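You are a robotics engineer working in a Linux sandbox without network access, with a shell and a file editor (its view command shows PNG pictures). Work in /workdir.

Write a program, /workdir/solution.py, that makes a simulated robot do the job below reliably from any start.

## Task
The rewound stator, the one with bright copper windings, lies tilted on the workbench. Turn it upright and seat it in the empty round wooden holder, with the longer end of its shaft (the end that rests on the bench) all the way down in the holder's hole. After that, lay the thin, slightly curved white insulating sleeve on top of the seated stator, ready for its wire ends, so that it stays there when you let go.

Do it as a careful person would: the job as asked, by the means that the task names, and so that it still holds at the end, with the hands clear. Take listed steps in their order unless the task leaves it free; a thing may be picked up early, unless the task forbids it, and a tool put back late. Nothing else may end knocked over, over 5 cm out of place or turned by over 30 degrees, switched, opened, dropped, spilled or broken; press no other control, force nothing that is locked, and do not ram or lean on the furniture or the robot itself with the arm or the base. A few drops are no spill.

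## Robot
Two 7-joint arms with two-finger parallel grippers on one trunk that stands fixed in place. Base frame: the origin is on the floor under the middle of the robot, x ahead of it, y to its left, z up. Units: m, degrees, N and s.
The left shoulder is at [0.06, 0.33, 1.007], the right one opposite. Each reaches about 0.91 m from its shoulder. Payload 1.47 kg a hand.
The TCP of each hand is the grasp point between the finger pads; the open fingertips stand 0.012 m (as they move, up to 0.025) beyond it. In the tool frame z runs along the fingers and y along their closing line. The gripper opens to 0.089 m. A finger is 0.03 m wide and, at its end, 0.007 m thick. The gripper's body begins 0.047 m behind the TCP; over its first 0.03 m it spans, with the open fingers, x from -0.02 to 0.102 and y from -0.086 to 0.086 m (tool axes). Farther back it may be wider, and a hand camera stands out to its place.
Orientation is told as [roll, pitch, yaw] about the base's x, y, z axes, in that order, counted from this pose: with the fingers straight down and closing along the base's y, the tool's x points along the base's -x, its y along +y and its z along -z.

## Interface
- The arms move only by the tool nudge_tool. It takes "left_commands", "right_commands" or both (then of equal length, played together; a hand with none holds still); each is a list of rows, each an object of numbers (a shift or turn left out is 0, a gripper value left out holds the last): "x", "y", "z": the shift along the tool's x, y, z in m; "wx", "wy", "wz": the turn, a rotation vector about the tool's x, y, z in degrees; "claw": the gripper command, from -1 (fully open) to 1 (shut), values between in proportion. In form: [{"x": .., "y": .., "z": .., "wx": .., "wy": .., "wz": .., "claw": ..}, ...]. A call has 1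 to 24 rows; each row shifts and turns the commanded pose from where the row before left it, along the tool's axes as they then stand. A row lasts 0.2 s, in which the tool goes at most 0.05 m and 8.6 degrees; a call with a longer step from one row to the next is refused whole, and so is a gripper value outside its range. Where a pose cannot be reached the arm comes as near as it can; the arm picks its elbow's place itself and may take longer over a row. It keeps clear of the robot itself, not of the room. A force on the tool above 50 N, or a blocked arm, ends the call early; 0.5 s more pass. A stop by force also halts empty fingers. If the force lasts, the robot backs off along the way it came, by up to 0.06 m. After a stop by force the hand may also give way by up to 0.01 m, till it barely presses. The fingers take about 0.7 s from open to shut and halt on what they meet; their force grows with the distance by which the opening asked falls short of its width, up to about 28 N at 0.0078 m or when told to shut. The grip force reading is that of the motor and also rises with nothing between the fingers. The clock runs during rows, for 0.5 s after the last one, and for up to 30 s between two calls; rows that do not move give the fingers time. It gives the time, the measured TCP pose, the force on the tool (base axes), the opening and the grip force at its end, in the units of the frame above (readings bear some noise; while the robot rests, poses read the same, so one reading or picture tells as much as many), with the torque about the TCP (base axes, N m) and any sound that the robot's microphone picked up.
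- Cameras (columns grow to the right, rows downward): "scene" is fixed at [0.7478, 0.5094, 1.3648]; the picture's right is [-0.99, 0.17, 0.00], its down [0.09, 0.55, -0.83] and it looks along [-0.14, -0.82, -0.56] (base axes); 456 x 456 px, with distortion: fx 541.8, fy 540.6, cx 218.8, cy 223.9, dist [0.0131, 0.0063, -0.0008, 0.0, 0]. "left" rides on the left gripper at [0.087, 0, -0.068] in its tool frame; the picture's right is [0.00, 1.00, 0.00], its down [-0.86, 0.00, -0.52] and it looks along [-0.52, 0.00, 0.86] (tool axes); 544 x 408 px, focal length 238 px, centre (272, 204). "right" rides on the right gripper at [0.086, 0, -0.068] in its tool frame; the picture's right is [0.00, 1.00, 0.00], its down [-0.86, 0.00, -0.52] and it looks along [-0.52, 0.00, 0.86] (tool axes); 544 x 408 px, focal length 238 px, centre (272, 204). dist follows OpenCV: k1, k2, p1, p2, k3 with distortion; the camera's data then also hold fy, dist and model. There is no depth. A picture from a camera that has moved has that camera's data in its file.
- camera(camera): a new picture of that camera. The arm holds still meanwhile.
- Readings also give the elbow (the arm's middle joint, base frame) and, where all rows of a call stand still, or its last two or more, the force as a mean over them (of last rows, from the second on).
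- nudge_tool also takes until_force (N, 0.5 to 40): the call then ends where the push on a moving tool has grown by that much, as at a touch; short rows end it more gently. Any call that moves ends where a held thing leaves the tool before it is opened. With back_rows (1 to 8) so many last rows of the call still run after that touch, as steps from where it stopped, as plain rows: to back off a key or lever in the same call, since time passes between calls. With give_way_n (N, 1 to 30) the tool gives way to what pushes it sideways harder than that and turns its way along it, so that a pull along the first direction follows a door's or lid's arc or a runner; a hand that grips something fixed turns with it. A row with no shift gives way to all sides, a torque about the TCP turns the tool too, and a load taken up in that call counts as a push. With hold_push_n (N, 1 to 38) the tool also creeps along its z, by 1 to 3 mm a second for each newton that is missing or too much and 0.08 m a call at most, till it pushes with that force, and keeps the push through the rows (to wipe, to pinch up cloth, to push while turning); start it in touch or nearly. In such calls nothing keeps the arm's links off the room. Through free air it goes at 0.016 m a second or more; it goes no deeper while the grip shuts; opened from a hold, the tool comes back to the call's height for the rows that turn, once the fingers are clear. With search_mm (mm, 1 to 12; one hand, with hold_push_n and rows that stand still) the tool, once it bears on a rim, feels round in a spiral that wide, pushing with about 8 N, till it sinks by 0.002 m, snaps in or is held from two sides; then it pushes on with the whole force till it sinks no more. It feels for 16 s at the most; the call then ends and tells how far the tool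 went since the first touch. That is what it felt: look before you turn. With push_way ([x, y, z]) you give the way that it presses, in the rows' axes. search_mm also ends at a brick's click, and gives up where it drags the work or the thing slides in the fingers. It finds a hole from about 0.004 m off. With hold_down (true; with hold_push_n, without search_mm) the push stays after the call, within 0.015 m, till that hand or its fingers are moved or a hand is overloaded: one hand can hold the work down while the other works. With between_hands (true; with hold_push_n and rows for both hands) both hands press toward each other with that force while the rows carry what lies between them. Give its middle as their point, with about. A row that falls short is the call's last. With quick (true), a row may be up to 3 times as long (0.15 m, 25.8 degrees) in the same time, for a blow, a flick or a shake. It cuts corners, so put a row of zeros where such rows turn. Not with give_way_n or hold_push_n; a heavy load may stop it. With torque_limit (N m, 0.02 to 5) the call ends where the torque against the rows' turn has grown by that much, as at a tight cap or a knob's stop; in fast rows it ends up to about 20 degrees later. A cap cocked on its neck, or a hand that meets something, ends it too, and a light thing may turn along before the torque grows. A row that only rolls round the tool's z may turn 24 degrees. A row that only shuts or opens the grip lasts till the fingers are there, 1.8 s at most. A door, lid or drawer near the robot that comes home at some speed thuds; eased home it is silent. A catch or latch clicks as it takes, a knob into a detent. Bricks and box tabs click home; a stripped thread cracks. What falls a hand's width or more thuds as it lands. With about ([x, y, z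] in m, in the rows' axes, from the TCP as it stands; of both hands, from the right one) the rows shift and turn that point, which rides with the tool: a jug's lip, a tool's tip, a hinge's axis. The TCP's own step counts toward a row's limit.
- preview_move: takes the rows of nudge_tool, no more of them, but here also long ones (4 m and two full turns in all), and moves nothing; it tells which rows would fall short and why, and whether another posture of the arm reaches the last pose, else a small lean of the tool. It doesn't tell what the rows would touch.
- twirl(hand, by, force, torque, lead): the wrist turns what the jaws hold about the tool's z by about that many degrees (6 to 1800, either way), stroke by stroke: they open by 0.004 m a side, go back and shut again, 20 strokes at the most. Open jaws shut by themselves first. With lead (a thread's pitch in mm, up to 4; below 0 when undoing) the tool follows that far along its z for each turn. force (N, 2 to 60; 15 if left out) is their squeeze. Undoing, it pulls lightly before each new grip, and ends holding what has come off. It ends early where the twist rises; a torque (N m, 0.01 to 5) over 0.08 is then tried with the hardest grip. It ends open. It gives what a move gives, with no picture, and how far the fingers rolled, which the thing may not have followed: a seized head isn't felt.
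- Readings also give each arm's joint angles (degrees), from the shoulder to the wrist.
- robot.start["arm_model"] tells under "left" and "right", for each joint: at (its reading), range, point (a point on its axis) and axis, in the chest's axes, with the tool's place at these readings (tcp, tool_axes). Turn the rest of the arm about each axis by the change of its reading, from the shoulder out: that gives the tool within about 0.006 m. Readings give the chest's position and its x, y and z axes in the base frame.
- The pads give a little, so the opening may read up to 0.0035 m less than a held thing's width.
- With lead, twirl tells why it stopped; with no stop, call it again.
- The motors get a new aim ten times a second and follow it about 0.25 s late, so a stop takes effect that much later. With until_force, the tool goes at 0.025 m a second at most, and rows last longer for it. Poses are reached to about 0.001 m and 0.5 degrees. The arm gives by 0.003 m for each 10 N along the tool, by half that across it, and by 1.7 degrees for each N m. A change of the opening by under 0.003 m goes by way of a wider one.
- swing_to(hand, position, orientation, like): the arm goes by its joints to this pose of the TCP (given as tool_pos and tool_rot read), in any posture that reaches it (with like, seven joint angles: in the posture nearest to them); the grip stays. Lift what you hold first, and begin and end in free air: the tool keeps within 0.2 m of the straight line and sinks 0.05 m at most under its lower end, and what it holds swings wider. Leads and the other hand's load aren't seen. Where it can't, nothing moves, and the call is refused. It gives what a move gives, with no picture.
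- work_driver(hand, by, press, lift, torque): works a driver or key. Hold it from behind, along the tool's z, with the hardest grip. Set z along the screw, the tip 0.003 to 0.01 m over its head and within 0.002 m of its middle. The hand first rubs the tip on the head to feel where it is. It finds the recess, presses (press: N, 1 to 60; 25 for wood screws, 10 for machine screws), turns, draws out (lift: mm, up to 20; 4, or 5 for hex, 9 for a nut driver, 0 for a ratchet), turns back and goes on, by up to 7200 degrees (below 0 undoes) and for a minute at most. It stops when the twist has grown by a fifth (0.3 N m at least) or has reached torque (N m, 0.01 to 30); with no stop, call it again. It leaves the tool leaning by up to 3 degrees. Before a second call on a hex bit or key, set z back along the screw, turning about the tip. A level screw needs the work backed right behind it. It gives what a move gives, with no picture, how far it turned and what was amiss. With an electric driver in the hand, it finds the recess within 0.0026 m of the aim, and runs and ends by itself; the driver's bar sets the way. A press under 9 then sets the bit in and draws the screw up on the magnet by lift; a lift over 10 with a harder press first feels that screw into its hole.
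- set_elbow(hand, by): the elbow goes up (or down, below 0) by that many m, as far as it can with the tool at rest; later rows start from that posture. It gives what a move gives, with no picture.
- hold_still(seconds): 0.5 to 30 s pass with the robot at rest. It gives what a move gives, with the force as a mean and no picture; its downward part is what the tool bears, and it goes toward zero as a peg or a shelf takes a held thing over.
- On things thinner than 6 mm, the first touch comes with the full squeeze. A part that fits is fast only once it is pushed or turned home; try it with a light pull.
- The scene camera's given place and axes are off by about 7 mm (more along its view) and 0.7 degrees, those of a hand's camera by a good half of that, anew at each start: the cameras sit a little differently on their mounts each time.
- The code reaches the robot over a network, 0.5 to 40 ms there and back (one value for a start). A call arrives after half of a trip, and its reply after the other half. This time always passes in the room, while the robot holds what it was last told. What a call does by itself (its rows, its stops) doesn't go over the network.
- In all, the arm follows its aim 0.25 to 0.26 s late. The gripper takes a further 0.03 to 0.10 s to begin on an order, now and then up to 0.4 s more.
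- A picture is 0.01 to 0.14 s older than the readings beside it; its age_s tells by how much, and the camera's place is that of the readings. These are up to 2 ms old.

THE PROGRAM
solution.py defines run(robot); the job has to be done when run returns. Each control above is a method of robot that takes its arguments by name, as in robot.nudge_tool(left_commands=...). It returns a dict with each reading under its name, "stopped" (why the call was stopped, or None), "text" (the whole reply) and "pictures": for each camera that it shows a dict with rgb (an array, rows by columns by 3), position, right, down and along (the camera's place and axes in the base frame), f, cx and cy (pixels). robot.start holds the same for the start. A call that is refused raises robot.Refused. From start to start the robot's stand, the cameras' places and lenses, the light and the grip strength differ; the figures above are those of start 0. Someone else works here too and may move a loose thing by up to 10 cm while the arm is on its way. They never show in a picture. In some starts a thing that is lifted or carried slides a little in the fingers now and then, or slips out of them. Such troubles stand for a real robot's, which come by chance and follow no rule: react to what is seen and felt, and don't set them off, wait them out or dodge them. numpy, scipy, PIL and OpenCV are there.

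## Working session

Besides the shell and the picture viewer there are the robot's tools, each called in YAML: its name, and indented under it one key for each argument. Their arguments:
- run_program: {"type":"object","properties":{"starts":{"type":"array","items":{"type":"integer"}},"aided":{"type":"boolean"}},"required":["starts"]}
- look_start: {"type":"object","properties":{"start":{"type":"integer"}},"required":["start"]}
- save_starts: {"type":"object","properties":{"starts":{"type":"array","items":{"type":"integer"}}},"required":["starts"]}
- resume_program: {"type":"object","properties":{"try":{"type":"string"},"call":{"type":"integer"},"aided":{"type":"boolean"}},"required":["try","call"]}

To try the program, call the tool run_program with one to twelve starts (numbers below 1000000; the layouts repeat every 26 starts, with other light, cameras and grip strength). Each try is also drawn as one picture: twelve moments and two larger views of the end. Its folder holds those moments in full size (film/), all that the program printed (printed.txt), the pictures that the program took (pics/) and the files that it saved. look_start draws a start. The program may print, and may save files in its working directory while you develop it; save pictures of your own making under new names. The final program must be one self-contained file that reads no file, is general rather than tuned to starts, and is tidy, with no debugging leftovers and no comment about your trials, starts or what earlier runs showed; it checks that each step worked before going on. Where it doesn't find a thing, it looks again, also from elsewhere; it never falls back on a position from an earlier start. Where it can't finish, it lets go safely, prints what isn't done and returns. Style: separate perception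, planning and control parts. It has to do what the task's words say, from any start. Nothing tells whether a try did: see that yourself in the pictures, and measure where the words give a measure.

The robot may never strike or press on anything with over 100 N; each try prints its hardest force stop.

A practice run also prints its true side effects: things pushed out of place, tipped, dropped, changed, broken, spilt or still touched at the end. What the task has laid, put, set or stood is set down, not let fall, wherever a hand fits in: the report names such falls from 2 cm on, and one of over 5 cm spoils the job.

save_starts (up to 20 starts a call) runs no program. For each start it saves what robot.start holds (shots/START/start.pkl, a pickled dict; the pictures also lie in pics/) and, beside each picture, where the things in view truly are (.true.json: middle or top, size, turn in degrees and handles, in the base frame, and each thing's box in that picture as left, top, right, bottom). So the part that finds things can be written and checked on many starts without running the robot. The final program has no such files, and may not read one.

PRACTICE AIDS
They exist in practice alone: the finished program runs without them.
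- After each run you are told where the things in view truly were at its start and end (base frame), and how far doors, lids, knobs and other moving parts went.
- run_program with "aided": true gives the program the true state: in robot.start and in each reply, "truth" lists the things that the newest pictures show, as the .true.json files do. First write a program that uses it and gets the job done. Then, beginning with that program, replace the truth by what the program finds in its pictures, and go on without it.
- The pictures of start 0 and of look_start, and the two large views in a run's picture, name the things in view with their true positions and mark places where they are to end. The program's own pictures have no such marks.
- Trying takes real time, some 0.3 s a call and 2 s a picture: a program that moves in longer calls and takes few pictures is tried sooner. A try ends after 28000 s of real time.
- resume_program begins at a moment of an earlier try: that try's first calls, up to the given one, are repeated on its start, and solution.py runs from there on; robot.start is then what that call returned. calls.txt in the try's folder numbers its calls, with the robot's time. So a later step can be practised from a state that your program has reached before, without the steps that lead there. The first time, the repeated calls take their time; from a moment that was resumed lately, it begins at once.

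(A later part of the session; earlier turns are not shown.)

View /workdir/view/sheet.png

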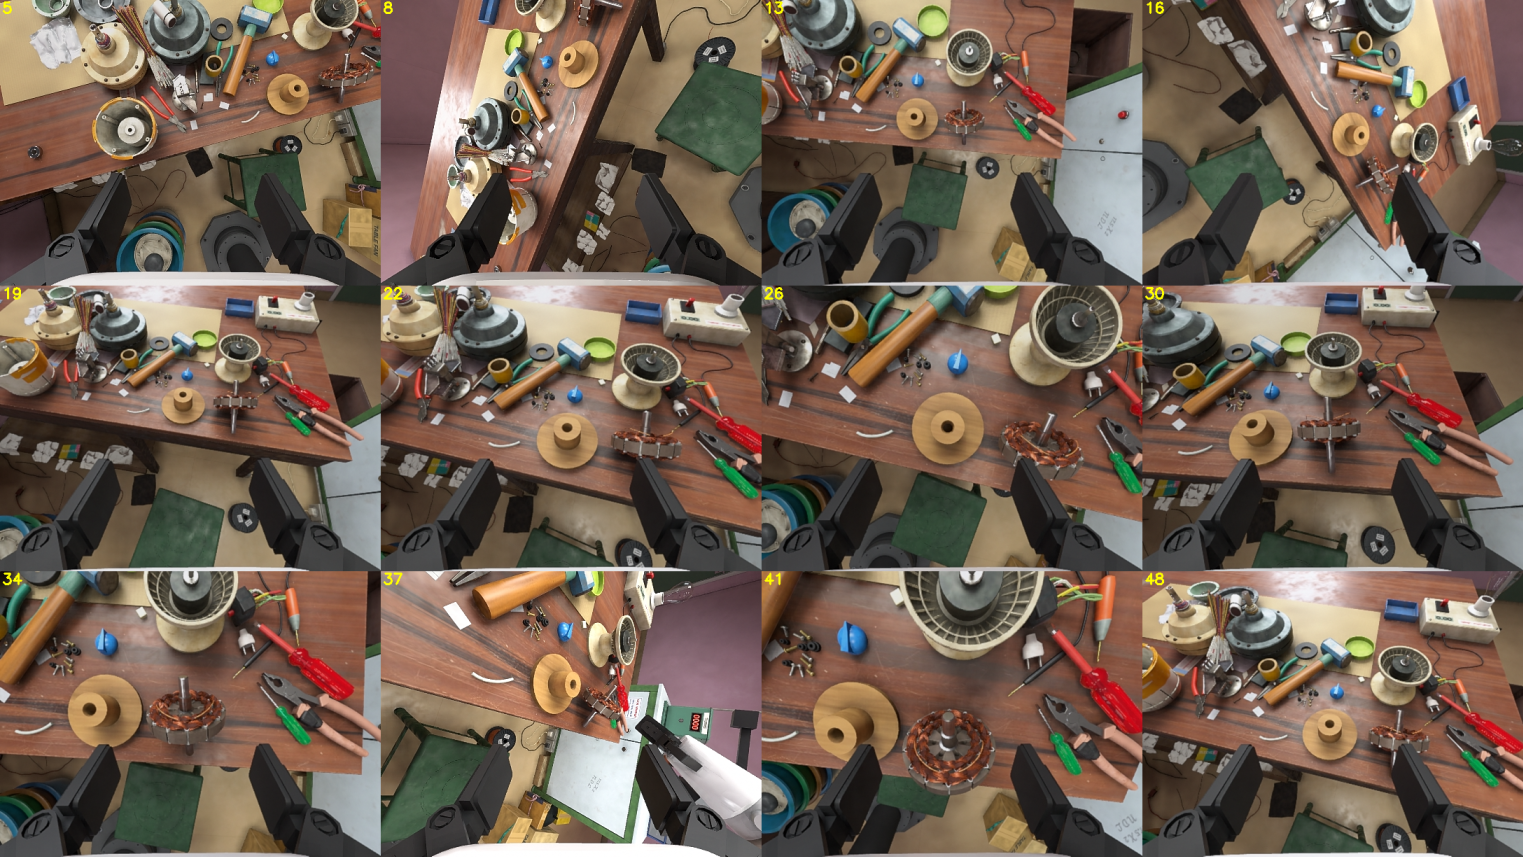

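```bash
cd /workdir; ls; wc -l src/*; cat src/a_geometry.py
```

```text
__pycache__
dev
pics
runs
shots
solution.py
src
start0
view
  163 src/a_geometry.py
  416 src/b_perception.py
  252 src/c_planning.py
   99 src/d_control.py
  391 src/e_job.py
 1321 total
"""Stand the rewound stator in its wooden holder, then lay the white sleeve on it.

The right hand does the work while the left hand's camera watches from the side.
Parts: geometry, perception, planning, control, and the job that ties them together.
Units are metres, degrees and newtons; places are in the robot's base frame.
"""
from collections import namedtuple
from functools import cached_property
from itertools import combinations, product

import cv2
import numpy as np
from scipy.optimize import least_squares
from scipy.spatial.transform import Rotation


class Trouble(Exception):
    """A step that could not be done."""


# ======================================================================================
# Geometry: frames and the shapes of the parts
# ======================================================================================

X, Y, UP = np.eye(3)
Pose = namedtuple("Pose", "place axes")  # a tool: its TCP, and its axes as columns
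Stance = namedtuple("Stance", "foot axis")  # a turned part: its lower end and its axis
Drum = namedtuple("Drum", "radius low high")  # a solid cylinder on a part's axis


def norm(v):
    return np.linalg.norm(v, axis=-1)


def unit(v):
    return np.asarray(v, float) / norm(v)[..., None]


def turn(axis, degrees):
    return Rotation.from_rotvec(unit(axis) * degrees, degrees=True).as_matrix()


def turn_vector(matrix):
    return Rotation.from_matrix(matrix).as_rotvec(degrees=True)


def angle_between(a, b):
    return np.degrees(np.arctan2(norm(np.cross(a, b)), np.dot(a, b)))


def turn_onto(a, b):
    """The shortest rotation that takes direction a to direction b."""
    return turn(np.cross(a, b) + 1e-12 * Y, angle_between(a, b))


def heading_of(v):
    return np.degrees(np.arctan2(v[1], v[0]))


def direction(heading, tilt=90.0):
    """The unit vector with this compass heading and this tilt from straight up."""
    h, t = np.broadcast_arrays(np.radians(heading), np.radians(tilt))
    return np.stack([np.cos(h) * np.sin(t), np.sin(h) * np.sin(t), np.cos(t)], -1)


def wrap(degrees):
    return (degrees + 180.0) % 360.0 - 180.0


def frame(z, towards_x):
    """Axes with this z, and with x as near to the given direction as it can be."""
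    y = unit(np.cross(z, towards_x))
    return np.stack([np.cross(y, z), y, np.broadcast_to(z, y.shape)], -1)


def rings(radii, heights, count=20):
    """Points on circles about the z axis."""
    around = direction((np.arange(count) + 0.5) * 360.0 / count)
    return np.concatenate([r * around + h * UP for r, h in product(radii, heights)])


class TurnedPart:
    """A part that is round about its axis.

    drums: its solid pieces; sharp: those with crisp outlines; rims: further crisp
    circles (radius, height); patches: (material, points) on its surface.
    """

    def __init__(self, drums, sharp, rims, patches):
        self.drums, self.sharp, self.patches = drums, sharp, patches
        self.rims = rims + [(d.radius, h) for d in sharp for h in (d.low, d.high)]

    def hides(self, points, eye):
        """Whether the part stands between these points and the eye (both in its frame)."""
        ray, slack = eye - points, 0.0003
        a = np.sum(ray[..., :2] ** 2, -1) + 1e-12
        b = np.sum(ray[..., :2] * points[..., :2], -1)
        c = np.sum(points[..., :2] ** 2, -1)
        hidden = False
        for radius, low, high in self.drums:
            half = np.sqrt(np.maximum(b * b - a * (c - (radius - slack) ** 2), 0))
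            ends = [(h - points[..., 2]) / (ray[..., 2] + 1e-12) for h in (low + slack, high - slack)]
            enter = np.maximum(np.maximum((-b - half) / a, np.minimum(*ends)), 0)
            hidden = hidden | (enter < np.minimum((-b + half) / a, np.maximum(*ends)))
        return hidden

    def outline(self, eye, spacing):
        """Points and tangents of the crisp edges seen from an eye in the part's x-z plane."""
        points, tangents = [], []
        for radius, height in self.rims:
            ring = rings([radius], [height], 2 * int(np.pi * min(radius, 0.03) / spacing + 4))
            points.append(ring)
            tangents.append(np.cross(UP, ring) / radius)
        for (radius, low, high), side in product(self.sharp, (-1, 1)):
            grazing = side * np.degrees(np.arccos(radius / max(eye[0], 1.01 * radius)))
            heights = np.arange(low + spacing, high - spacing / 2, spacing)
            points.append(radius * direction(grazing) + heights[:, None] * UP)
            tangents.append(np.tile(UP, (len(heights), 1)))
        points, tangents = np.concatenate(points), np.concatenate(tangents)
        seen = ~self.hides(points, eye)
        return points[seen], tangents[seen]

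    def surface(self, stance):
        """Points all over the part's drums, in the base frame."""
        points = [rings(np.linspace(r, 0, int(r / 0.008) + 1, endpoint=False),
                        np.linspace(low, high, int((high - low) / 0.006) + 2), int(r * 600) + 8)
                  for r, low, high in self.drums]
        return stance.foot + np.concatenate(points) @ turn_onto(UP, stance.axis).T


SHAFT = Drum(0.006, 0.0, 0.122)  # heights count from the tip of the shaft's longer end
COLLAR = Drum(0.0075, 0.048, 0.098)
CORE = Drum(0.050, 0.065, 0.081)
WINDINGS = Drum(0.044, 0.060, 0.086)
CORE_MIDDLE = (CORE.low + CORE.high) / 2
GRIP_HEIGHT = (COLLAR.high + SHAFT.high) / 2  # the fingers hold the shaft above its collar
STATOR = TurnedPart(
    drums=[SHAFT, COLLAR, CORE, WINDINGS], sharp=[SHAFT, COLLAR, CORE],
    rims=[(0.0475, CORE.low - 0.0015), (0.0475, CORE.high + 0.0015)],
    patches=[("iron", rings([CORE.radius], [0.069, 0.077])),
             ("copper", rings([0.030, 0.040], [WINDINGS.low, WINDINGS.high])),
             ("steel", rings([SHAFT.radius], [0.006, 0.018, 0.030, 0.042, 0.104, 0.116], 6))])

BASE = Drum(0.055, 0.0, 0.012)
BOSS = Drum(0.022, BASE.high, 0.050)
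HOLE = Drum(0.0083, 0.006, BOSS.high)  # its radius at the chamfered mouth
HOLDER = TurnedPart(
    drums=[BASE, BOSS], sharp=[BASE, BOSS], rims=[(HOLE.radius, HOLE.high)],
    patches=[("wood", rings([0.035, 0.050], [BASE.high], 14)),
             ("wood", rings([0.016], [BOSS.high], 10)),
             ("shade", rings([0.003], [HOLE.high], 5)),
             ("not wood", rings([0.064], [BASE.high], 16))])

SLEEVE_CHORD, SLEEVE_BOW, SLEEVE_RADIUS = 0.055, 0.007, 0.002
Sleeve = namedtuple("Sleeve", "middle heading bow")  # bow: how far its ends lie to the left
WIRE_RADIUS, WIRE_HEIGHT = 0.038, 0.092  # the loose wire ends arch over the windings here


def sleeve_line(sleeve, shares):
    """Points along one sleeve or many (shares of -1 to 1 span it), and its left side."""
    along, left = (direction(sleeve.heading + angle)[..., None, :] for angle in (0, 90))
    bow, shares = np.asarray(sleeve.bow)[..., None, None], np.asarray(shares)[:, None]
    return sleeve.middle[..., None, :] + shares * SLEEVE_CHORD / 2 * along + bow * shares ** 2 * left, left
```

```bash
cd /workdir; cat src/b_perception.py
```

```text
# ======================================================================================
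# Perception: from pictures to the places of the bench, holder, stator and sleeve
# ======================================================================================

WORK_AREA = ((0.40, 1.05), (-0.65, 0.45))  # the x and y ranges that are searched

# Colours as (log red/green, log green/blue, log brightness): usual value and spread.
MATERIALS = {"copper": ((0.60, 0.31, 4.4), (0.12, 0.11, 0.6)),
             "iron": ((0.16, 0.12, 4.5), (0.07, 0.08, 0.5)),
             "steel": ((0.18, 0.07, 4.5), (0.11, 0.10, 0.8)),
             "wood": ((0.23, 0.39, 5.05), (0.06, 0.08, 0.35)),
             "shade": ((0.40, 0.60, 3.5), (0.25, 0.40, 0.55))}

# Where a camera's own open fingers stand in its picture: right half, in focal lengths.
OWN_FINGER = np.array([[0, 0.66], [0.30, 0.66], [0.32, 0.11], [0.52, 0.11], [0.89, 0.48],
                       [1.15, 0.64], [1.15, 0.9], [0, 0.9]])
OWN_FINGER_MIDDLE = np.array([[0.48, 0.28], [0.56, 0.36], [0.76, 0.68], [0.60, 0.68]])


def colours(rgb, blur=1.0):
    red, green, blue = np.log(cv2.GaussianBlur(rgb.astype(np.float32), (0, 0), blur) + 6).transpose(2, 0, 1)
    return np.dstack([red - green, green - blue, (red + green + blue) / 3])


def mirrored_mask(picture, polygon):
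    mask = np.zeros(picture["rgb"].shape[:2], np.uint8)
    for side in (-1, 1):
        corners = polygon * [side, 1] * picture["f"] + [picture["cx"], picture["cy"]]
        cv2.fillPoly(mask, [corners.astype(np.int32)], 1)
    return mask


def sample(image, pixels):
    """The image's values at these pixels; zero outside it."""
    rows = pixels.reshape(-1, pixels.shape[-2], 2).astype(np.float32)
    values = [cv2.remap(image, rows[i:i + 30000], None, cv2.INTER_LINEAR) for i in range(0, len(rows), 30000)]
    return np.concatenate(values).reshape(pixels.shape[:-1] + image.shape[2:])


class Camera:
    """A hand camera's own errors: how it sits on its mount, and its colour cast."""

    def __init__(self, picture):
        self.mount = np.zeros(6)  # a shift and a turn, in the camera's axes
        grey = colours(picture["rgb"])[mirrored_mask(picture, OWN_FINGER_MIDDLE) > 0]
        self.cast = np.clip(np.median(grey, 0), -0.15, 0.15) * np.float32([1, 1, 0])


class View:
    """One picture of a hand camera, with the geometry and the maps derived from it."""

    def __init__(self, picture, camera):
        self.rgb, self.camera, self.focal = picture["rgb"], camera, picture["f"]
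        self.centre = np.array([picture["cx"], picture["cy"]]) - 0.5
        self.free = 1 - mirrored_mask(picture, OWN_FINGER).astype(np.float32)
        axes = np.array([picture["right"], picture["down"], picture["along"]]).T
        self.given = Pose(np.array(picture["position"]), Rotation.from_matrix(axes).as_matrix())
        self.apply_mount()

    def apply_mount(self):
        shift, twist = np.split(self.camera.mount, 2)
        self.place = self.given.place + self.given.axes @ shift
        self.axes = self.given.axes @ Rotation.from_rotvec(twist, degrees=True).as_matrix()

    def project(self, points):
        local = (points - self.place) @ self.axes
        return self.centre + self.focal * local[..., :2] / np.maximum(local[..., 2:], 1e-3)

    def rays(self, pixels):
        return np.c_[(pixels - self.centre) / self.focal, np.ones(len(pixels))] @ self.axes.T

    @cached_property
    def likeness(self):
        """For each material, how much each pixel looks like it (0 to 1)."""
        colour = colours(self.rgb) - self.camera.cast
        maps = {name: np.exp(-0.5 * norm((colour - usual) / spread) ** 2).astype(np.float32)
                for name, (usual, spread) in MATERIALS.items()}
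        detail = colour[..., 2] - cv2.GaussianBlur(colour[..., 2], (0, 0), 2.5)
        roughness = cv2.GaussianBlur(detail ** 2, (0, 0), 2.5)
        maps["copper"] *= roughness / (roughness + 0.04 ** 2)
        maps["not wood"] = 1 - maps["wood"]
        return maps

    @cached_property
    def logs(self):
        """The log of the weakest colour, which is high on white things, and of green."""
        image = np.log(cv2.GaussianBlur(self.rgb.astype(np.float32), (0, 0), 0.6) + 20)
        return {"white": image.min(2), "green": image[..., 1].copy()}

    @cached_property
    def gradients(self):
        """The slopes of lightness and of two colour differences, along columns and rows."""
        mix = np.float32([[0.3, 0.5, 0.2], [1.0, -1.0, 0.0], [0.3, 0.3, -0.6]])
        image = cv2.GaussianBlur(self.rgb.astype(np.float32) @ mix.T, (0, 0), 0.6)
        return [cv2.Scharr(image, -1, dx, 1 - dx, scale=1 / 32) for dx in (1, 0)]

    @cached_property
    def keypoints(self):
        sift = cv2.SIFT_create(2000, contrastThreshold=0.015, enable_precise_upscale=True)
        grey = cv2.cvtColor(self.rgb, cv2.COLOR_RGB2GRAY)
        found, looks = sift.detectAndCompute(grey, self.free.astype(np.uint8))
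        if not found:
            return np.zeros((0, 2)), np.zeros((0, 128), np.float32)
        small = np.array([k.size < 9 for k in found])
        return np.array([k.pt for k in found])[small], np.sqrt(looks / looks.sum(1, keepdims=True))[small]


# ---- Calibration and the bench ----

def epipolar_gaps(a, b, in_a, in_b):
    """By how many pixels the rays of matched points miss each other."""
    ray_a, ray_b, baseline = a.rays(in_a), b.rays(in_b), b.place - a.place
    line_a, line_b = np.cross(baseline, ray_b), np.cross(baseline, ray_a)
    scale = np.hypot(norm(line_a @ a.axes[:, :2]), norm(line_b @ b.axes[:, :2]))
    return a.focal * np.sum(ray_a * line_a, -1) / (scale + 1e-12)


def match_views(views):
    """(view, view, pixels, pixels) for each pair of views that share keypoints."""
    pairs = []
    for a, b in combinations(views, 2):
        (in_a, looks_a), (in_b, looks_b) = a.keypoints, b.keypoints
        if min(len(in_a), len(in_b)) < 2 or norm(a.place - b.place) < 0.03:
            continue
        normals = unit(np.cross(b.place - a.place, a.rays(in_a)))
        possible = np.abs(normals @ b.rays(in_b).T) * b.focal < 15
        distances = np.where(possible, 2 - 2 * looks_a @ looks_b.T, 2.0)
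        best, second = np.partition(distances, 1, axis=1)[:, :2].T
        in_b = in_b[distances.argmin(1)]
        good = (best < 0.55 * second) & (best < 0.25)
        if good.sum() >= 10:
            pairs.append((a, b, in_a[good], in_b[good]))
    return pairs


def calibrate(views):
    """Find each camera's mount error from matched points, and return those points."""
    pairs = match_views(views)
    if not pairs:
        raise Trouble("the pictures share nothing to calibrate the cameras on")
    cameras = list(dict.fromkeys(view.camera for view in views))
    usual = np.repeat([0.004, 0.4], 3)

    def residuals(errors):
        for camera, error in zip(cameras, errors.reshape(-1, 6)):
            camera.mount = error * usual
        for view in views:
            view.apply_mount()
        return np.concatenate([epipolar_gaps(*pair) for pair in pairs] + [0.3 * errors])

    errors = np.concatenate([camera.mount / usual for camera in cameras])
    for tolerance in (3.0, 1.0, 0.4):
        errors = least_squares(residuals, errors, loss="cauchy", f_scale=tolerance, ftol=1e-5).x
    residuals(errors)
    return np.concatenate([triangulate(*pair) for pair in pairs])


def triangulate(a, b, in_a, in_b):
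    ray_a, ray_b = a.rays(in_a), b.rays(in_b)
    across = np.cross(ray_a, ray_b)
    reach = np.sum(np.cross(b.place - a.place, ray_b) * across, -1) / (norm(across) ** 2 + 1e-12)
    good = (np.abs(epipolar_gaps(a, b, in_a, in_b)) < 0.6) & (norm(across) > 0.15) & (reach > 0)
    return (a.place + reach[:, None] * ray_a)[good]


def bench_level(points):
    """The height at which most of the points in the work area lie."""
    (x0, x1), (y0, y1) = WORK_AREA
    heights = points[np.all((points > [x0, y0, 0.4]) & (points < [x1, y1, 1.0]), 1), 2]
    if len(heights) < 30:
        raise Trouble("no bench is in view")
    near = np.abs(heights[:, None] - heights) < 0.003
    return np.median(heights[near[near.sum(1).argmax()]])


# ---- Turned parts: a coarse search by colour, then a fit of the outline ----

def grid(xs, ys, height):
    return np.stack(np.broadcast_arrays(xs[None, :], ys[:, None], height), -1)


def peaks(field, count, apart):
    """The indices of the highest values that lie some cells apart."""
    field, found = field.copy(), []
    for _ in range(count):
        row, column = np.unravel_index(field.argmax(), field.shape)
        found.append((row, column))
        field[max(row - apart, 0):row + apart + 1, max(column - apart, 0):column + apart + 1] = -np.inf
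    return found


def likely_places(views, material, height, count=5):
    """Places at this height around which all views show much of a material."""
    places = grid(*(np.arange(low, high, 0.005) for low, high in WORK_AREA), height)
    seen = np.array([sample(view.free, view.project(places)) for view in views])
    like = np.array([sample(view.likeness[material], view.project(places)) for view in views])
    field = cv2.GaussianBlur((seen * like).sum(0) / (seen.sum(0) + 0.5), (0, 0), 4)
    return np.array([places[index] for index in peaks(field, count, 10)])


def colour_match(part, stances, views):
    """How well the views show the part's colours at each of many stances (0 to 1)."""
    like, seen = np.zeros((2, len(part.patches), len(stances.foot)))
    for view in views:
        axes = frame(stances.axis, view.place - stances.foot)
        eye = (view.place - stances.foot)[:, None] @ axes
        for i, (material, points) in enumerate(part.patches):
            pixels = view.project(stances.foot[:, None] + points @ axes.transpose(0, 2, 1))
            weight = sample(view.free, pixels) * ~part.hides(points, eye)
            like[i] += np.sum(weight * sample(view.likeness[material], pixels), 1)
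            seen[i] += np.sum(weight, 1)
    return np.exp(np.log(like / (seen + 1) + 0.01).mean(0))


def best_by_colour(part, stances, views):
    scores = colour_match(part, stances, views)
    best = scores.argmax()
    return Stance(stances.foot[best], stances.axis[best]), scores[best]


EDGE_STEP = 0.25
EDGE_OFFSETS = np.arange(-16, 16.1, EDGE_STEP)  # pixels across an outline


def edge_profiles(part, heights, stance_of, values, steps, view):
    """The edge strength across each outline point, and how each value shifts that point."""
    def pixels(points, at):
        foot, axis = stance_of(at)
        return view.project(foot + points @ frame(axis, view.place - foot).T)

    foot, axis = stance_of(values)
    eye = (view.place - foot) @ frame(axis, view.place - foot)
    points, tangents = part.outline(eye, 2 * norm(eye) / view.focal)
    at = pixels(points, values)
    along = unit(pixels(points + 1e-4 * tangents, values) - at)
    across = along[:, ::-1] * [1, -1]
    shifts = [np.sum((pixels(points, values + 0.1 * step) - at) * across, 1) * 10 for step in np.diag(steps)]
    lines = at[:, None] + EDGE_OFFSETS[:, None] * across[:, None]
    slopes = np.stack([sample(image, lines) for image in view.gradients], -1)
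    strong, skew = (norm(np.einsum("pocd,pd->poc", slopes, way)) for way in (across, along))
    strength = np.maximum(strong - 0.5 * skew, 0)
    strength /= cv2.dilate(strength, np.ones((1, 13))) + 3.0
    seen = (sample(view.free, at) > 0.5) & (points[:, 2] >= heights[0]) & (points[:, 2] <= heights[1])
    return strength[seen], np.array(shifts).T[seen]


def climb(score, count, tries=1200):
    """The values, each of about unit size, that score best, by a narrowing random search."""
    chance, best = np.random.default_rng(0), np.zeros(count)
    for width in 0.5 ** np.arange(6):
        values = best + width * chance.normal(size=(tries, count))
        scores = score(values)
        best = values[scores.argmax()]
    return best, scores.max()


def fit_outline(part, stance_of, spread, views, heights=(-1.0, 1.0)):
    """Lay the part's outline on the views' edges; returns the stance and its support (0 to 1).

    stance_of maps a few values, zero at the first guess, to a stance; spread tells how
    far off each may be. Only the outline between the given heights of the part is used.
    """
    def support_of(tries):
        columns = np.rint((tries @ shifts.T - EDGE_OFFSETS[0]) / EDGE_STEP).astype(int)
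        return profiles[np.arange(len(profiles)), np.clip(columns, 0, len(EDGE_OFFSETS) - 1)].mean(1)

    values = np.zeros(len(spread))
    for steps in np.outer([1.0, 0.35, 0.12], spread):
        found = [edge_profiles(part, heights, stance_of, values, steps, view) for view in views]
        profiles, shifts = (np.concatenate(arrays) for arrays in zip(*found))
        if len(profiles) < 30:
            return stance_of(values), 0.0
        best, support = climb(support_of, len(spread))
        values = values + best * steps
    return stance_of(values), support


def nearby(places, reach, step):
    offsets = np.arange(-reach, reach + step / 2, step)
    return (places[:, None] + grid(offsets, offsets, 0.0).reshape(-1, 3)).reshape(-1, 3)


def find_holder(views, level):
    """The empty holder's stance, or None."""
    feet = nearby(likely_places(views, "wood", level + BASE.high, 8), 0.024, 0.003) - BASE.high * UP
    guess, score = best_by_colour(HOLDER, Stance(feet, np.tile(UP, (len(feet), 1))), views)
    if DEBUG: print('holder', round(score, 2), end=' ')
    return refit_holder(guess, views) if score > 0.3 else None


def refit_holder(guess, views):
    """The holder's stance close to a guess, or None; one view cannot tell its height."""
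    spread = [0.003, 0.003, 0.002 * (len(views) > 1)]
    stance, support = fit_outline(HOLDER, lambda v: Stance(guess.foot + v, UP), spread, views)
    if DEBUG: print('holderfit', round(support, 2), end=' ')
    return stance if support > 0.5 else None


def seat_of(holder):
    """The stator's stance when it is all the way down in the holder."""
    return Stance(holder.foot + HOLE.low * UP, UP)


def find_seated(views, level):
    """The stance of the stator if it stands upright at about the height of its seat, or None."""
    places = likely_places(views, "copper", level + HOLE.low + WINDINGS.high, 3)
    feet = nearby(places, 0.042, 0.003) - WINDINGS.high * UP
    guess, score = best_by_colour(STATOR, Stance(feet, np.tile(UP, (len(feet), 1))), views)
    stance, support = fit_outline(STATOR, lambda v: Stance(guess.foot + v, UP), [0.002, 0.002, 0.003],
                                  views, (CORE.low - 0.002, SHAFT.high))
    if DEBUG: print('seated', round(score, 2), round(support, 2), end=' ')
    return stance if score > 0.3 and support > 0.35 else None


def lying_stances(core_places, level):
    """The ways in which the stator can lie on its rim and on either end of its shaft."""
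    feet, axes = [], []
    for arm, flipped in ((CORE.low, False), (SHAFT.high - CORE.high, True)):
        tilt = np.arctan2(arm, CORE.radius - SHAFT.radius)
        height = level + SHAFT.radius * np.sin(tilt) + (arm + CORE.high - CORE_MIDDLE) * np.cos(tilt)
        for axis in direction(np.arange(0, 360, 15), np.degrees(np.pi - tilt if flipped else tilt)):
            feet.append(core_places * [1, 1, 0] + height * UP - CORE_MIDDLE * axis)
            axes.append(np.tile(axis, (len(core_places), 1)))
    return Stance(np.concatenate(feet), np.concatenate(axes))


def find_stator(views, level):
    """The stance of the stator lying on the bench, or None."""
    places = likely_places(views, "copper", level + 0.045)
    for reach, step in ((0.024, 0.008), (0.006, 0.003)):
        guess, score = best_by_colour(STATOR, lying_stances(nearby(places, reach, step), level), views)
        places = (guess.foot + CORE_MIDDLE * guess.axis)[None]
    if DEBUG: print('stator', round(score, 2), end=' ')
    return refit_stator(guess, views) if score > 0.3 else None


def refit_stator(guess, views):
    """The lying stator's stance close to a guess, or None; one view cannot tell its height."""
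    def stance_of(v):
        axis = direction(heading_of(guess.axis) + v[3], angle_between(guess.axis, UP) + v[4])
        return Stance(guess.foot + CORE_MIDDLE * (guess.axis - axis) + v[:3], axis)

    depth = float(len(views) > 1)
    stance, support = fit_outline(STATOR, stance_of, [0.003, 0.003, 0.002 * depth, 5.0, 2.0 * depth], views)
    if DEBUG: print('fit', round(support, 2), end=' ')
    return stance if support > 0.3 else None


def find_held(guess, tool, view, lowest=0.0):
    """The held stator's stance, or None. It can only slide and swing between the pads.

    Below the height lowest, the shaft is taken to be out of sight.
    """
    def moved(stance, pivot, slide, shift, swing):
        axis = turn(tool.axes[:, 1], swing) @ stance.axis
        side = np.cross(tool.axes[:, 1], stance.axis)
        return Stance(stance.foot + (pivot - slide) * stance.axis + shift * side - pivot * axis, axis)

    fits = []
    for slide, swing in product((0.0, 0.007, 0.014), (-7, 0, 7)):
        start = moved(guess, GRIP_HEIGHT, slide, 0.0, swing)
        fits.append(fit_outline(STATOR, lambda v: moved(start, CORE_MIDDLE, *v), [0.002, 0.002, 2.0],
                                [view], (lowest, COLLAR.high - 0.003)))
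    stance, support = max(fits, key=lambda fit: fit[1])
    if DEBUG: print('held', round(support, 2), round(max([0]+[f[1] for f in fits if norm(f[0].foot - stance.foot) > 0.004]), 2), end=' ')
    return stance if support > 0.3 else None


# ---- Thin things: the sleeve and the wire ends ----

def ridge(views, channel, points, side):
    """By how much a channel is brighter at these points than on both sides, and the views' count."""
    total = seen = 0
    for view in views:
        middle, left, right = (sample(view.logs[channel], view.project(points + k * side)) for k in (0, 1, -1))
        free = np.minimum(*(sample(view.free, view.project(points + k * side)) for k in (1, -1))) > 0.99
        total, seen = total + free * np.clip(middle - np.maximum(left, right), 0, 1), seen + free
    return total / (seen + 0.3)


def sleeve_match(sleeves, views):
    """How clearly each sleeve shows as a white line of the right length."""
    points, left = sleeve_line(sleeves, np.r_[np.linspace(-0.95, 0.95, 12), -1.15, 1.15])
    line = np.sqrt(ridge(views, "white", points, 2.2 * SLEEVE_RADIUS * left))
    body, beyond = line[..., :-2], line[..., -2:]
    return body.mean(-1) - 0.5 * body.std(-1) - 0.25 * beyond.mean(-1)


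def find_sleeve(views, height, around=None, reach=0.12):
    """The sleeve whose middle line lies at about this height, or None."""
    area = WORK_AREA if around is None else around[:2, None] + [-reach, reach]
    places = grid(*(np.arange(low, high, 0.002) for low, high in area), height)
    thin = np.max([ridge(views, "white", places, 2.2 * SLEEVE_RADIUS * direction(h)) for h in (0, 60, 120)], 0)
    places = places.reshape(-1, 3)[np.argsort(thin, None)[-1500:]]
    index, heading, bow = np.array(list(product(range(len(places)), range(0, 180, 9), (-1, 1)))).T
    best = sleeve_match(Sleeve(places[index], heading, bow * SLEEVE_BOW), views).argmax()

    def varied(v):
        return Sleeve(places[index[best]] + v[..., :3] * [0.002, 0.002, 0.001 * (len(views) > 1)],
                      heading[best] + 4 * v[..., 3], bow[best] * SLEEVE_BOW + 0.001 * v[..., 4])

    values, score = climb(lambda v: sleeve_match(varied(v), views), 5, 500)
    if DEBUG: print('sleeve', round(score, 2), end=' ')
    return varied(values) if score > 0.5 else None


def wire_evidence(view, stator):
    """For each whole degree of heading round the upright stator, how much a wire shows there."""
    outward, steps = direction(np.arange(360)), np.arange(-14, 15)
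    radii = WIRE_RADIUS + np.arange(-0.006, 0.0061, 0.0004)
    points = stator.foot + WIRE_HEIGHT * UP + radii[:, None, None] * outward
    line = np.minimum(ridge([view], "green", points, 0.002 * outward), 0.25)
    runs = np.array([[np.roll(line, (round(slope * k), k), (0, 1)) for k in steps] for slope in (-0.3, -0.15, 0, 0.15, 0.3)])
    return np.maximum(runs.mean(1) - runs.std(1), 0).max((0, 1)) ** 2 + 1e-6
```

```bash
cd /workdir; cat src/c_planning.py src/d_control.py
```

```text
# ======================================================================================
# Planning: postures, viewpoints, grasps and paths
# ======================================================================================

FINGERS_DOWN = np.diag([-1.0, 1.0, -1.0])  # the tool's axes at zero roll, pitch and yaw
CAMERA_PLACE, CAMERA_SIGHT = np.array([0.086, 0.0, -0.068]), unit([-0.517, 0.0, 0.856])
FULL_OPENING, FINGERTIP, FINGER_HALF_WIDTH = 0.089, 0.0245, 0.015


class Kinematics:
    """One arm's joints, as the robot describes them at the start."""

    def __init__(self, start, hand):
        model = start["arm_model"][hand]
        chest, chest_axes = np.array(start["chest position"]), np.array(start["chest axes"])
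        self.zero, self.limits = np.array(model["at"]), np.array(model["range"])
        self.points, self.axes = chest + model["point"] @ chest_axes, unit(model["axis"] @ chest_axes)
        self.tool = Pose(chest + model["tcp"] @ chest_axes, (model["tool_axes"] @ chest_axes).T)
        self.shoulder = self.points[1]
        self.easy = np.array([20.0, 25.0, 0.0, 100.0, 0.0, 0.0, 0.0])  # elbow up, wrist straight

    def outward(self, place):
        """The heading from the shoulder to a place."""
        return heading_of(place - self.shoulder)

    def drawn_up(self, pose, height):
        """The pose taken up to this height at least, and inwards so that it stays in reach."""
        rise = max(0.0, height - pose.place[2])
        return Pose(pose.place + rise * (UP - 0.3 * direction(self.outward(pose.place))), pose.axes)

    def forward(self, joints):
        """The tool's pose, and a point on each joint's axis and that axis."""
        turns = Rotation.from_rotvec(self.axes * (joints - self.zero)[:, None], degrees=True).as_matrix()
        rotation, shift, points, axes = np.eye(3), np.zeros(3), [], []
        for point, axis, own in zip(self.points, self.axes, turns):
            points.append(rotation @ point + shift)
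            axes.append(rotation @ axis)
            rotation = rotation @ own
            shift = points[-1] - rotation @ point
        return Pose(rotation @ self.tool.place + shift, rotation @ self.tool.axes), np.array(points), np.array(axes)

    def solve(self, pose, joints=None):
        """Joint angles for a pose, kept clear of the limits and near the easy posture, or None."""
        joints = self.easy if joints is None else joints
        for step in range(40):
            tool, points, axes = self.forward(joints)
            error = np.r_[pose.place - tool.place, 0.25 * np.radians(turn_vector(pose.axes @ tool.axes.T))]
            if step > 6 and norm(error) < 5e-4:
                return joints
            jacobian = np.vstack([np.cross(axes, tool.place - points).T, 0.25 * axes.T])
            inverse = jacobian.T @ np.linalg.inv(jacobian @ jacobian.T + 2e-4 * np.eye(6))
            relax = (np.eye(7) - inverse @ jacobian) @ (self.easy - joints) * (0.3 if step < 6 else 0.0)
            change = np.degrees(inverse @ error) + relax
            joints = np.clip(joints + change * min(1, 25 / (np.abs(change).max() + 1e-9)), *(self.limits + [6, -6]).T)
        return None

    def strain(self, poses):
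        """How awkward it is to pass through these poses in turn; infinite where one is out of reach."""
        joints, worst = None, 0.0
        for pose in poses:
            joints = self.solve(pose, joints)
            if joints is None:
                return np.inf
            stretch = max(0.0, 50 - joints[3]) / 20
            worst = max(worst, np.sum(((joints - self.easy) / [150, 150, 150, 200, 90, 90, 130]) ** 2) + stretch ** 2)
        return worst


def leaning(heading, lean, spin=0.0):
    """Tool axes with the fingers leaning from straight down towards a heading.

    Without spin, the camera is on the far side and the fingers close across the heading.
    """
    return turn(UP, heading) @ turn(Y, -lean) @ turn(UP, 180 + spin) @ FINGERS_DOWN


def viewpoint(target, axes, distance):
    """The tool pose at which the camera looks at a target from this distance."""
    return Pose(target - axes @ (distance * CAMERA_SIGHT + CAMERA_PLACE), axes)


def hand_boxes(opening):
    """The fingers, the gripper's body, its camera and the wrist, as pairs of corners in tool axes."""
    gap, half = opening / 2, FINGER_HALF_WIDTH
    finger = np.array([[(-half, gap, -0.012), (half, gap + 0.011, FINGERTIP)],
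                       [(-half, gap, -0.047), (half, gap + 0.024, -0.012)]])
    body = [[(-0.02, -0.086, -0.077), (0.03, 0.086, -0.047)],
            [(0.03, -0.025, -0.090), (0.102, 0.025, -0.047)],
            [(-0.045, -0.045, -0.250), (0.045, 0.045, -0.077)]]
    return np.sort(np.concatenate([finger, finger * [1, -1, 1], body]), axis=1)


def clearance(pose, opening, points):
    """The distance from the hand to the nearest of these points."""
    boxes, local = hand_boxes(opening), ((points - pose.place) @ pose.axes)[:, None]
    return norm(local - np.clip(local, boxes[:, 0], boxes[:, 1])).min(initial=1.0)


def lowest(pose, opening):
    """The height of the hand's lowest corner."""
    return pose.place[2] + (hand_boxes(opening) * pose.axes[2]).min(1).sum(1).min()


def bulk_penalty(pose, level):
    """A cost for bringing the hand's bulky parts down among the things on the bench."""
    bottom = pose.place[2] + (hand_boxes(FULL_OPENING)[4:] * pose.axes[2]).min(1).sum(1).min()
    return max(0.0, level + 0.10 - bottom) / 0.06


def cheapest(options, failure):
    """The plan of the cheapest (cost, plan) option."""
    cost, plan = min(options, key=lambda option: option[0], default=(np.inf, None))
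    if not np.isfinite(cost):
        raise Trouble(failure)
    return plan


def plan_lookout(arm, target, heading):
    """A pose from which the arm's camera sees the target from the side, about from this heading."""
    options = []
    for aside, tilt, roll, distance in product((-8, 0, 10, 20), (58, 52), (-120, -90, -60), (0.29, 0.33, 0.38)):
        back = direction(heading + aside, tilt)
        axes = frame(-back, UP) @ turn(UP, roll) @ turn(Y, angle_between(CAMERA_SIGHT, UP) - 10)
        pose = Pose(target + distance * back - axes @ CAMERA_PLACE, axes)
        if lowest(pose, FULL_OPENING) > target[2] + 0.045:
            options.append((arm.strain([pose]) + abs(aside) / 100 + abs(tilt - 58) / 60 + 6 * distance, pose))
    return cheapest(options, "the holder cannot be watched from the side")


# ---- The stator ----

Hold = namedtuple("Hold", "foot axis")  # the held stator's stance in tool axes
StatorPlan = namedtuple("StatorPlan", "approach grasp path")  # path: (stance, tool axes) till upright
APPROACH_OPENING = 0.05


def hold_of(tool, stance):
    """The pads centre the shaft between them and square it to their closing line."""
    flat = [1, 0, 1]
    return Hold((stance.foot - tool.place) @ tool.axes * flat, unit(stance.axis @ tool.axes * flat))


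def held_stance(tool, hold):
    return Stance(tool.place + tool.axes @ hold.foot, tool.axes @ hold.axis)


def tool_for(hold, stance, axes):
    """The tool pose, near the given axes, that brings the held stator to a stance."""
    axes = turn_onto(axes @ hold.axis, stance.axis) @ axes
    return Pose(stance.foot - axes @ hold.foot, axes)


def shaft_grasp(stator, roll, slant):
    """A grasp of the shaft's short end: slant is 0 end on and 90 from the side, roll 0 from above."""
    axes = frame(-stator.axis, turn(stator.axis, roll) @ -UP) @ turn(Y, slant)
    cosine, sine, _ = direction(slant)
    corner = (FINGERTIP - 0.007) * max(cosine, 0) + FINGER_HALF_WIDTH * sine
    return Pose(stator.foot + (COLLAR.high + 0.001 + corner) * stator.axis - 0.007 * axes[:, 2], axes)


def uprighting(stator, axes, heading, level):
    """The path that stands the stator up on its tip and leaves the tool facing a heading.

    The tip stays on the bench while the stator leans far, as the pads cannot bear that torque.
    """
    tilt, hinge = angle_between(stator.axis, UP), np.cross(stator.axis, UP)
    yaw = wrap(heading + 90 - heading_of(turn(hinge, tilt) @ -axes[:, 1]))
    under_core = CORE_MIDDLE * 0.85 * stator.axis * [1, 1, 0]
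    path = []
    for share in np.linspace(0, 1, 21):
        rotation = turn(UP, yaw * share ** 2) @ turn(hinge, tilt * share)
        late = max(0.0, share - 0.4) / 0.6
        sink = SHAFT.radius * (np.sin(np.radians(tilt)) - np.sin(np.radians(tilt * (1 - share))))
        foot = stator.foot + late ** 2 * under_core + (0.010 * late - sink) * UP
        path.append((Stance(foot, rotation @ stator.axis), rotation @ axes))
    return path


def plan_stator(arm, stator, holder, heading):
    """The best way to take the lying stator, stand it up and bring it to the holder."""
    if stator.axis[2] < 0:
        raise Trouble("the stator lies on the short end of its shaft")
    level, options = holder.foot[2], []
    solid, stand = STATOR.surface(stator), HOLDER.surface(holder)
    for roll, slant in product(range(-180, 180, 20), (84, 72, 60, 45, 30, 12)):
        grasp = shaft_grasp(stator, roll, slant)
        approach = Pose(grasp.place - 0.055 * grasp.axes[:, 2], grasp.axes)
        if grasp.axes[2, 2] > -0.2 or clearance(grasp, APPROACH_OPENING, solid) < 0.004:
            continue
        hold, path = hold_of(grasp, stator), uprighting(stator, grasp.axes, heading, level)
        poses = [approach] + [tool_for(hold, *step) for step in path[::4]]
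        if min(min(lowest(p, APPROACH_OPENING) - level, clearance(p, APPROACH_OPENING, stand)) for p in poses) < 0.006:
            continue
        poses += [tool_for(hold, Stance(holder.foot + height * UP, UP), path[-1][1]) for height in (0.07, 0.0)]
        swing = angle_between(grasp.axes[:, 1], poses[-1].axes[:, 1])
        cost = arm.strain(poses) + max(bulk_penalty(p, level) for p in poses) + swing / 120 + (84 - slant) / 40
        options.append((cost, StatorPlan(approach, grasp, path)))
    return cheapest(options, "the stator lies where the hand cannot take it")


# ---- The sleeve ----

SleevePlan = namedtuple("SleevePlan", "pick place")
PINCH_OPENING, RELEASE_OPENING = 0.018, 0.011


def pinch(point, along, towards, lean):
    """A pose whose fingertips stand at a point, astride a line, leaning towards a heading."""
    axes = frame(direction(towards, 180 - lean), direction(along))
    low_corner = FINGER_HALF_WIDTH * np.clip(np.degrees(np.arcsin(-axes[2, 0])) / 25, -0.8, 0.8)
    return Pose(point - axes @ [low_corner, 0, FINGERTIP], axes)


def raised(pose, height):
    return Pose(pose.place + height * UP, pose.axes)


def pinch_options(arm, point, along, opening, solid):
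    """(cost, pose) for the ways to pinch a line at a point, clear of the solid points."""
    options = []
    for flip, aside, lean in product((0, 180), (-45, -20, 0, 20, 45), (6, 10, 14, 20, 30)):
        pose = pinch(point, along + flip, arm.outward(point) + aside, lean)
        pitch, bank = np.degrees(np.abs(np.arcsin(pose.axes[2, :2])))
        if bank < 16 and clearance(pose, opening, solid) > 0.004:
            cost = arm.strain([raised(pose, 0.04), raised(pose, -0.005)])
            options.append((cost + (bank / 14) ** 2 + (pitch / 25) ** 2, pose))
    return options


def plan_pick(arm, sleeve, stator, holder):
    """The pose in which the fingertips stand astride the sleeve's middle."""
    point = sleeve.middle - SLEEVE_RADIUS * UP
    solid = np.concatenate([STATOR.surface(stator), HOLDER.surface(holder)])
    return cheapest(pinch_options(arm, point, sleeve.heading, PINCH_OPENING, solid[solid[:, 2] > point[2] + 0.005]),
                    "the sleeve lies where the hand cannot take it")


def plan_laying(arm, sleeve, pick, stator, wires):
    """The pose that lays the held sleeve along the windings, clear of the shaft and the wire ends."""
    solid = STATOR.surface(stator)
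    shaft = solid[solid[:, 2] > stator.foot[2] + WINDINGS.high + 0.002]
    ends_side = np.sign(sleeve.bow * direction(sleeve.heading + 90) @ pick.axes[:, 1])
    options = []
    for heading in range(0, 360, 20):
        point = stator.foot + (WINDINGS.high + 0.001) * UP + 0.031 * direction(heading)
        crowding = wires[np.arange(heading - 45, heading + 46) % 360].mean() / wires.mean()
        for cost, pose in pinch_options(arm, point, heading + 90, RELEASE_OPENING, shaft):
            curves_away = ends_side * pose.axes[:, 1] @ direction(heading) > 0
            options.append((cost + 1.5 * crowding + 0.4 * curves_away, pose))
    return cheapest(options, "the top of the stator is out of reach")


# ======================================================================================
# Control: moving the arms and the fingers
# ======================================================================================

ROWS_PER_CALL = 24


class Arm:
    """One arm, with its gripper and its camera."""

    def __init__(self, robot, hand):
        self.robot, self.hand, self.reply = robot, hand, robot.start
        self.model = Kinematics(robot.start, hand)
        self.camera = Camera(robot.start["pictures"][hand])

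    def reading(self, name):
        return np.array(self.reply[f"{self.hand}_{name}"], float)

    @property
    def pose(self):
        axes = Rotation.from_euler("xyz", self.reading("tool_rot"), degrees=True).as_matrix() @ FINGERS_DOWN
        return Pose(self.reading("tool_pos"), axes)

    @property
    def opening(self):
        return float(self.reading("grip_width"))

    def is_at(self, pose, tolerance=0.003):
        here = self.pose
        return norm(pose.place - here.place) < tolerance and norm(turn_vector(pose.axes @ here.axes.T)) < 2

    def look(self):
        return View(self.robot.camera(camera=self.hand)["pictures"][self.hand], self.camera)

    def play(self, rows, **options):
        """Play the rows; returns why the arm stopped early, or None."""
        for first in range(0, len(rows), ROWS_PER_CALL):
            commands = {f"{self.hand}_commands": rows[first:first + ROWS_PER_CALL]}
            self.reply = self.robot.nudge_tool(**commands, **options)
            if self.reply["stopped"]:
                return self.reply["stopped"]
        return None

    def rest(self, rows=2):
        """Let the arm settle and renew its readings."""
        self.play([{}] * rows)

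    def grip(self, opening):
        self.play([{"claw": float(np.clip(1 - 2 * opening / FULL_OPENING, -1, 1))}])

    def rows_through(self, poses, step):
        rows, last = [], self.pose
        for pose in poses:
            shift, twist = pose.place - last.place, turn_vector(last.axes.T @ pose.axes)
            count = int(max(norm(shift) / step, norm(twist) / 7.0)) + 1
            for i in range(count):
                axes = last.axes @ Rotation.from_rotvec(twist * i / count, degrees=True).as_matrix()
                values = np.r_[shift @ axes, twist] / count
                rows.append(dict(zip(("x", "y", "z", "wx", "wy", "wz"), values.tolist())))
            last = pose
        return rows

    def move(self, *poses, step=0.03, until_force=None):
        """Go straight through the poses; returns why the arm stopped early, or None."""
        options = {"until_force": until_force} if until_force else {}
        return self.play(self.rows_through(poses, step) + [{}], **options)

    def reach(self, pose, tolerance=0.001, **options):
        """Go straight to a pose through free air, and correct what is left."""
        for _ in range(3):
            if self.move(pose, **options):
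                raise Trouble(f"the {self.hand} hand was stopped on its way")
            if self.is_at(pose, tolerance):
                return
        if not self.is_at(pose):
            raise Trouble(f"the {self.hand} hand fell short of its aim")

    def rise_to(self, height):
        """Draw the hand up, and a little towards the shoulder, if it is below this height."""
        here = self.pose
        if here.place[2] < height - 0.005:
            self.move(self.model.drawn_up(here, height))

    def travel(self, pose, height):
        """Go to a pose, crossing over at this height at least, and take an easy posture."""
        self.rise_to(height)
        over = self.model.drawn_up(pose, height)
        joints = self.model.solve(over)
        if joints is None:
            raise Trouble(f"a pose is out of the {self.hand} arm's reach")
        angles = Rotation.from_matrix(over.axes @ FINGERS_DOWN).as_euler("xyz", degrees=True)
        try:
            self.reply = self.robot.swing_to(hand=self.hand, position=over.place.tolist(),
                                             orientation=angles.tolist(), like=joints.tolist())
        except self.robot.Refused:
            self.move(over)
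        self.reach(pose, 0.003)
```

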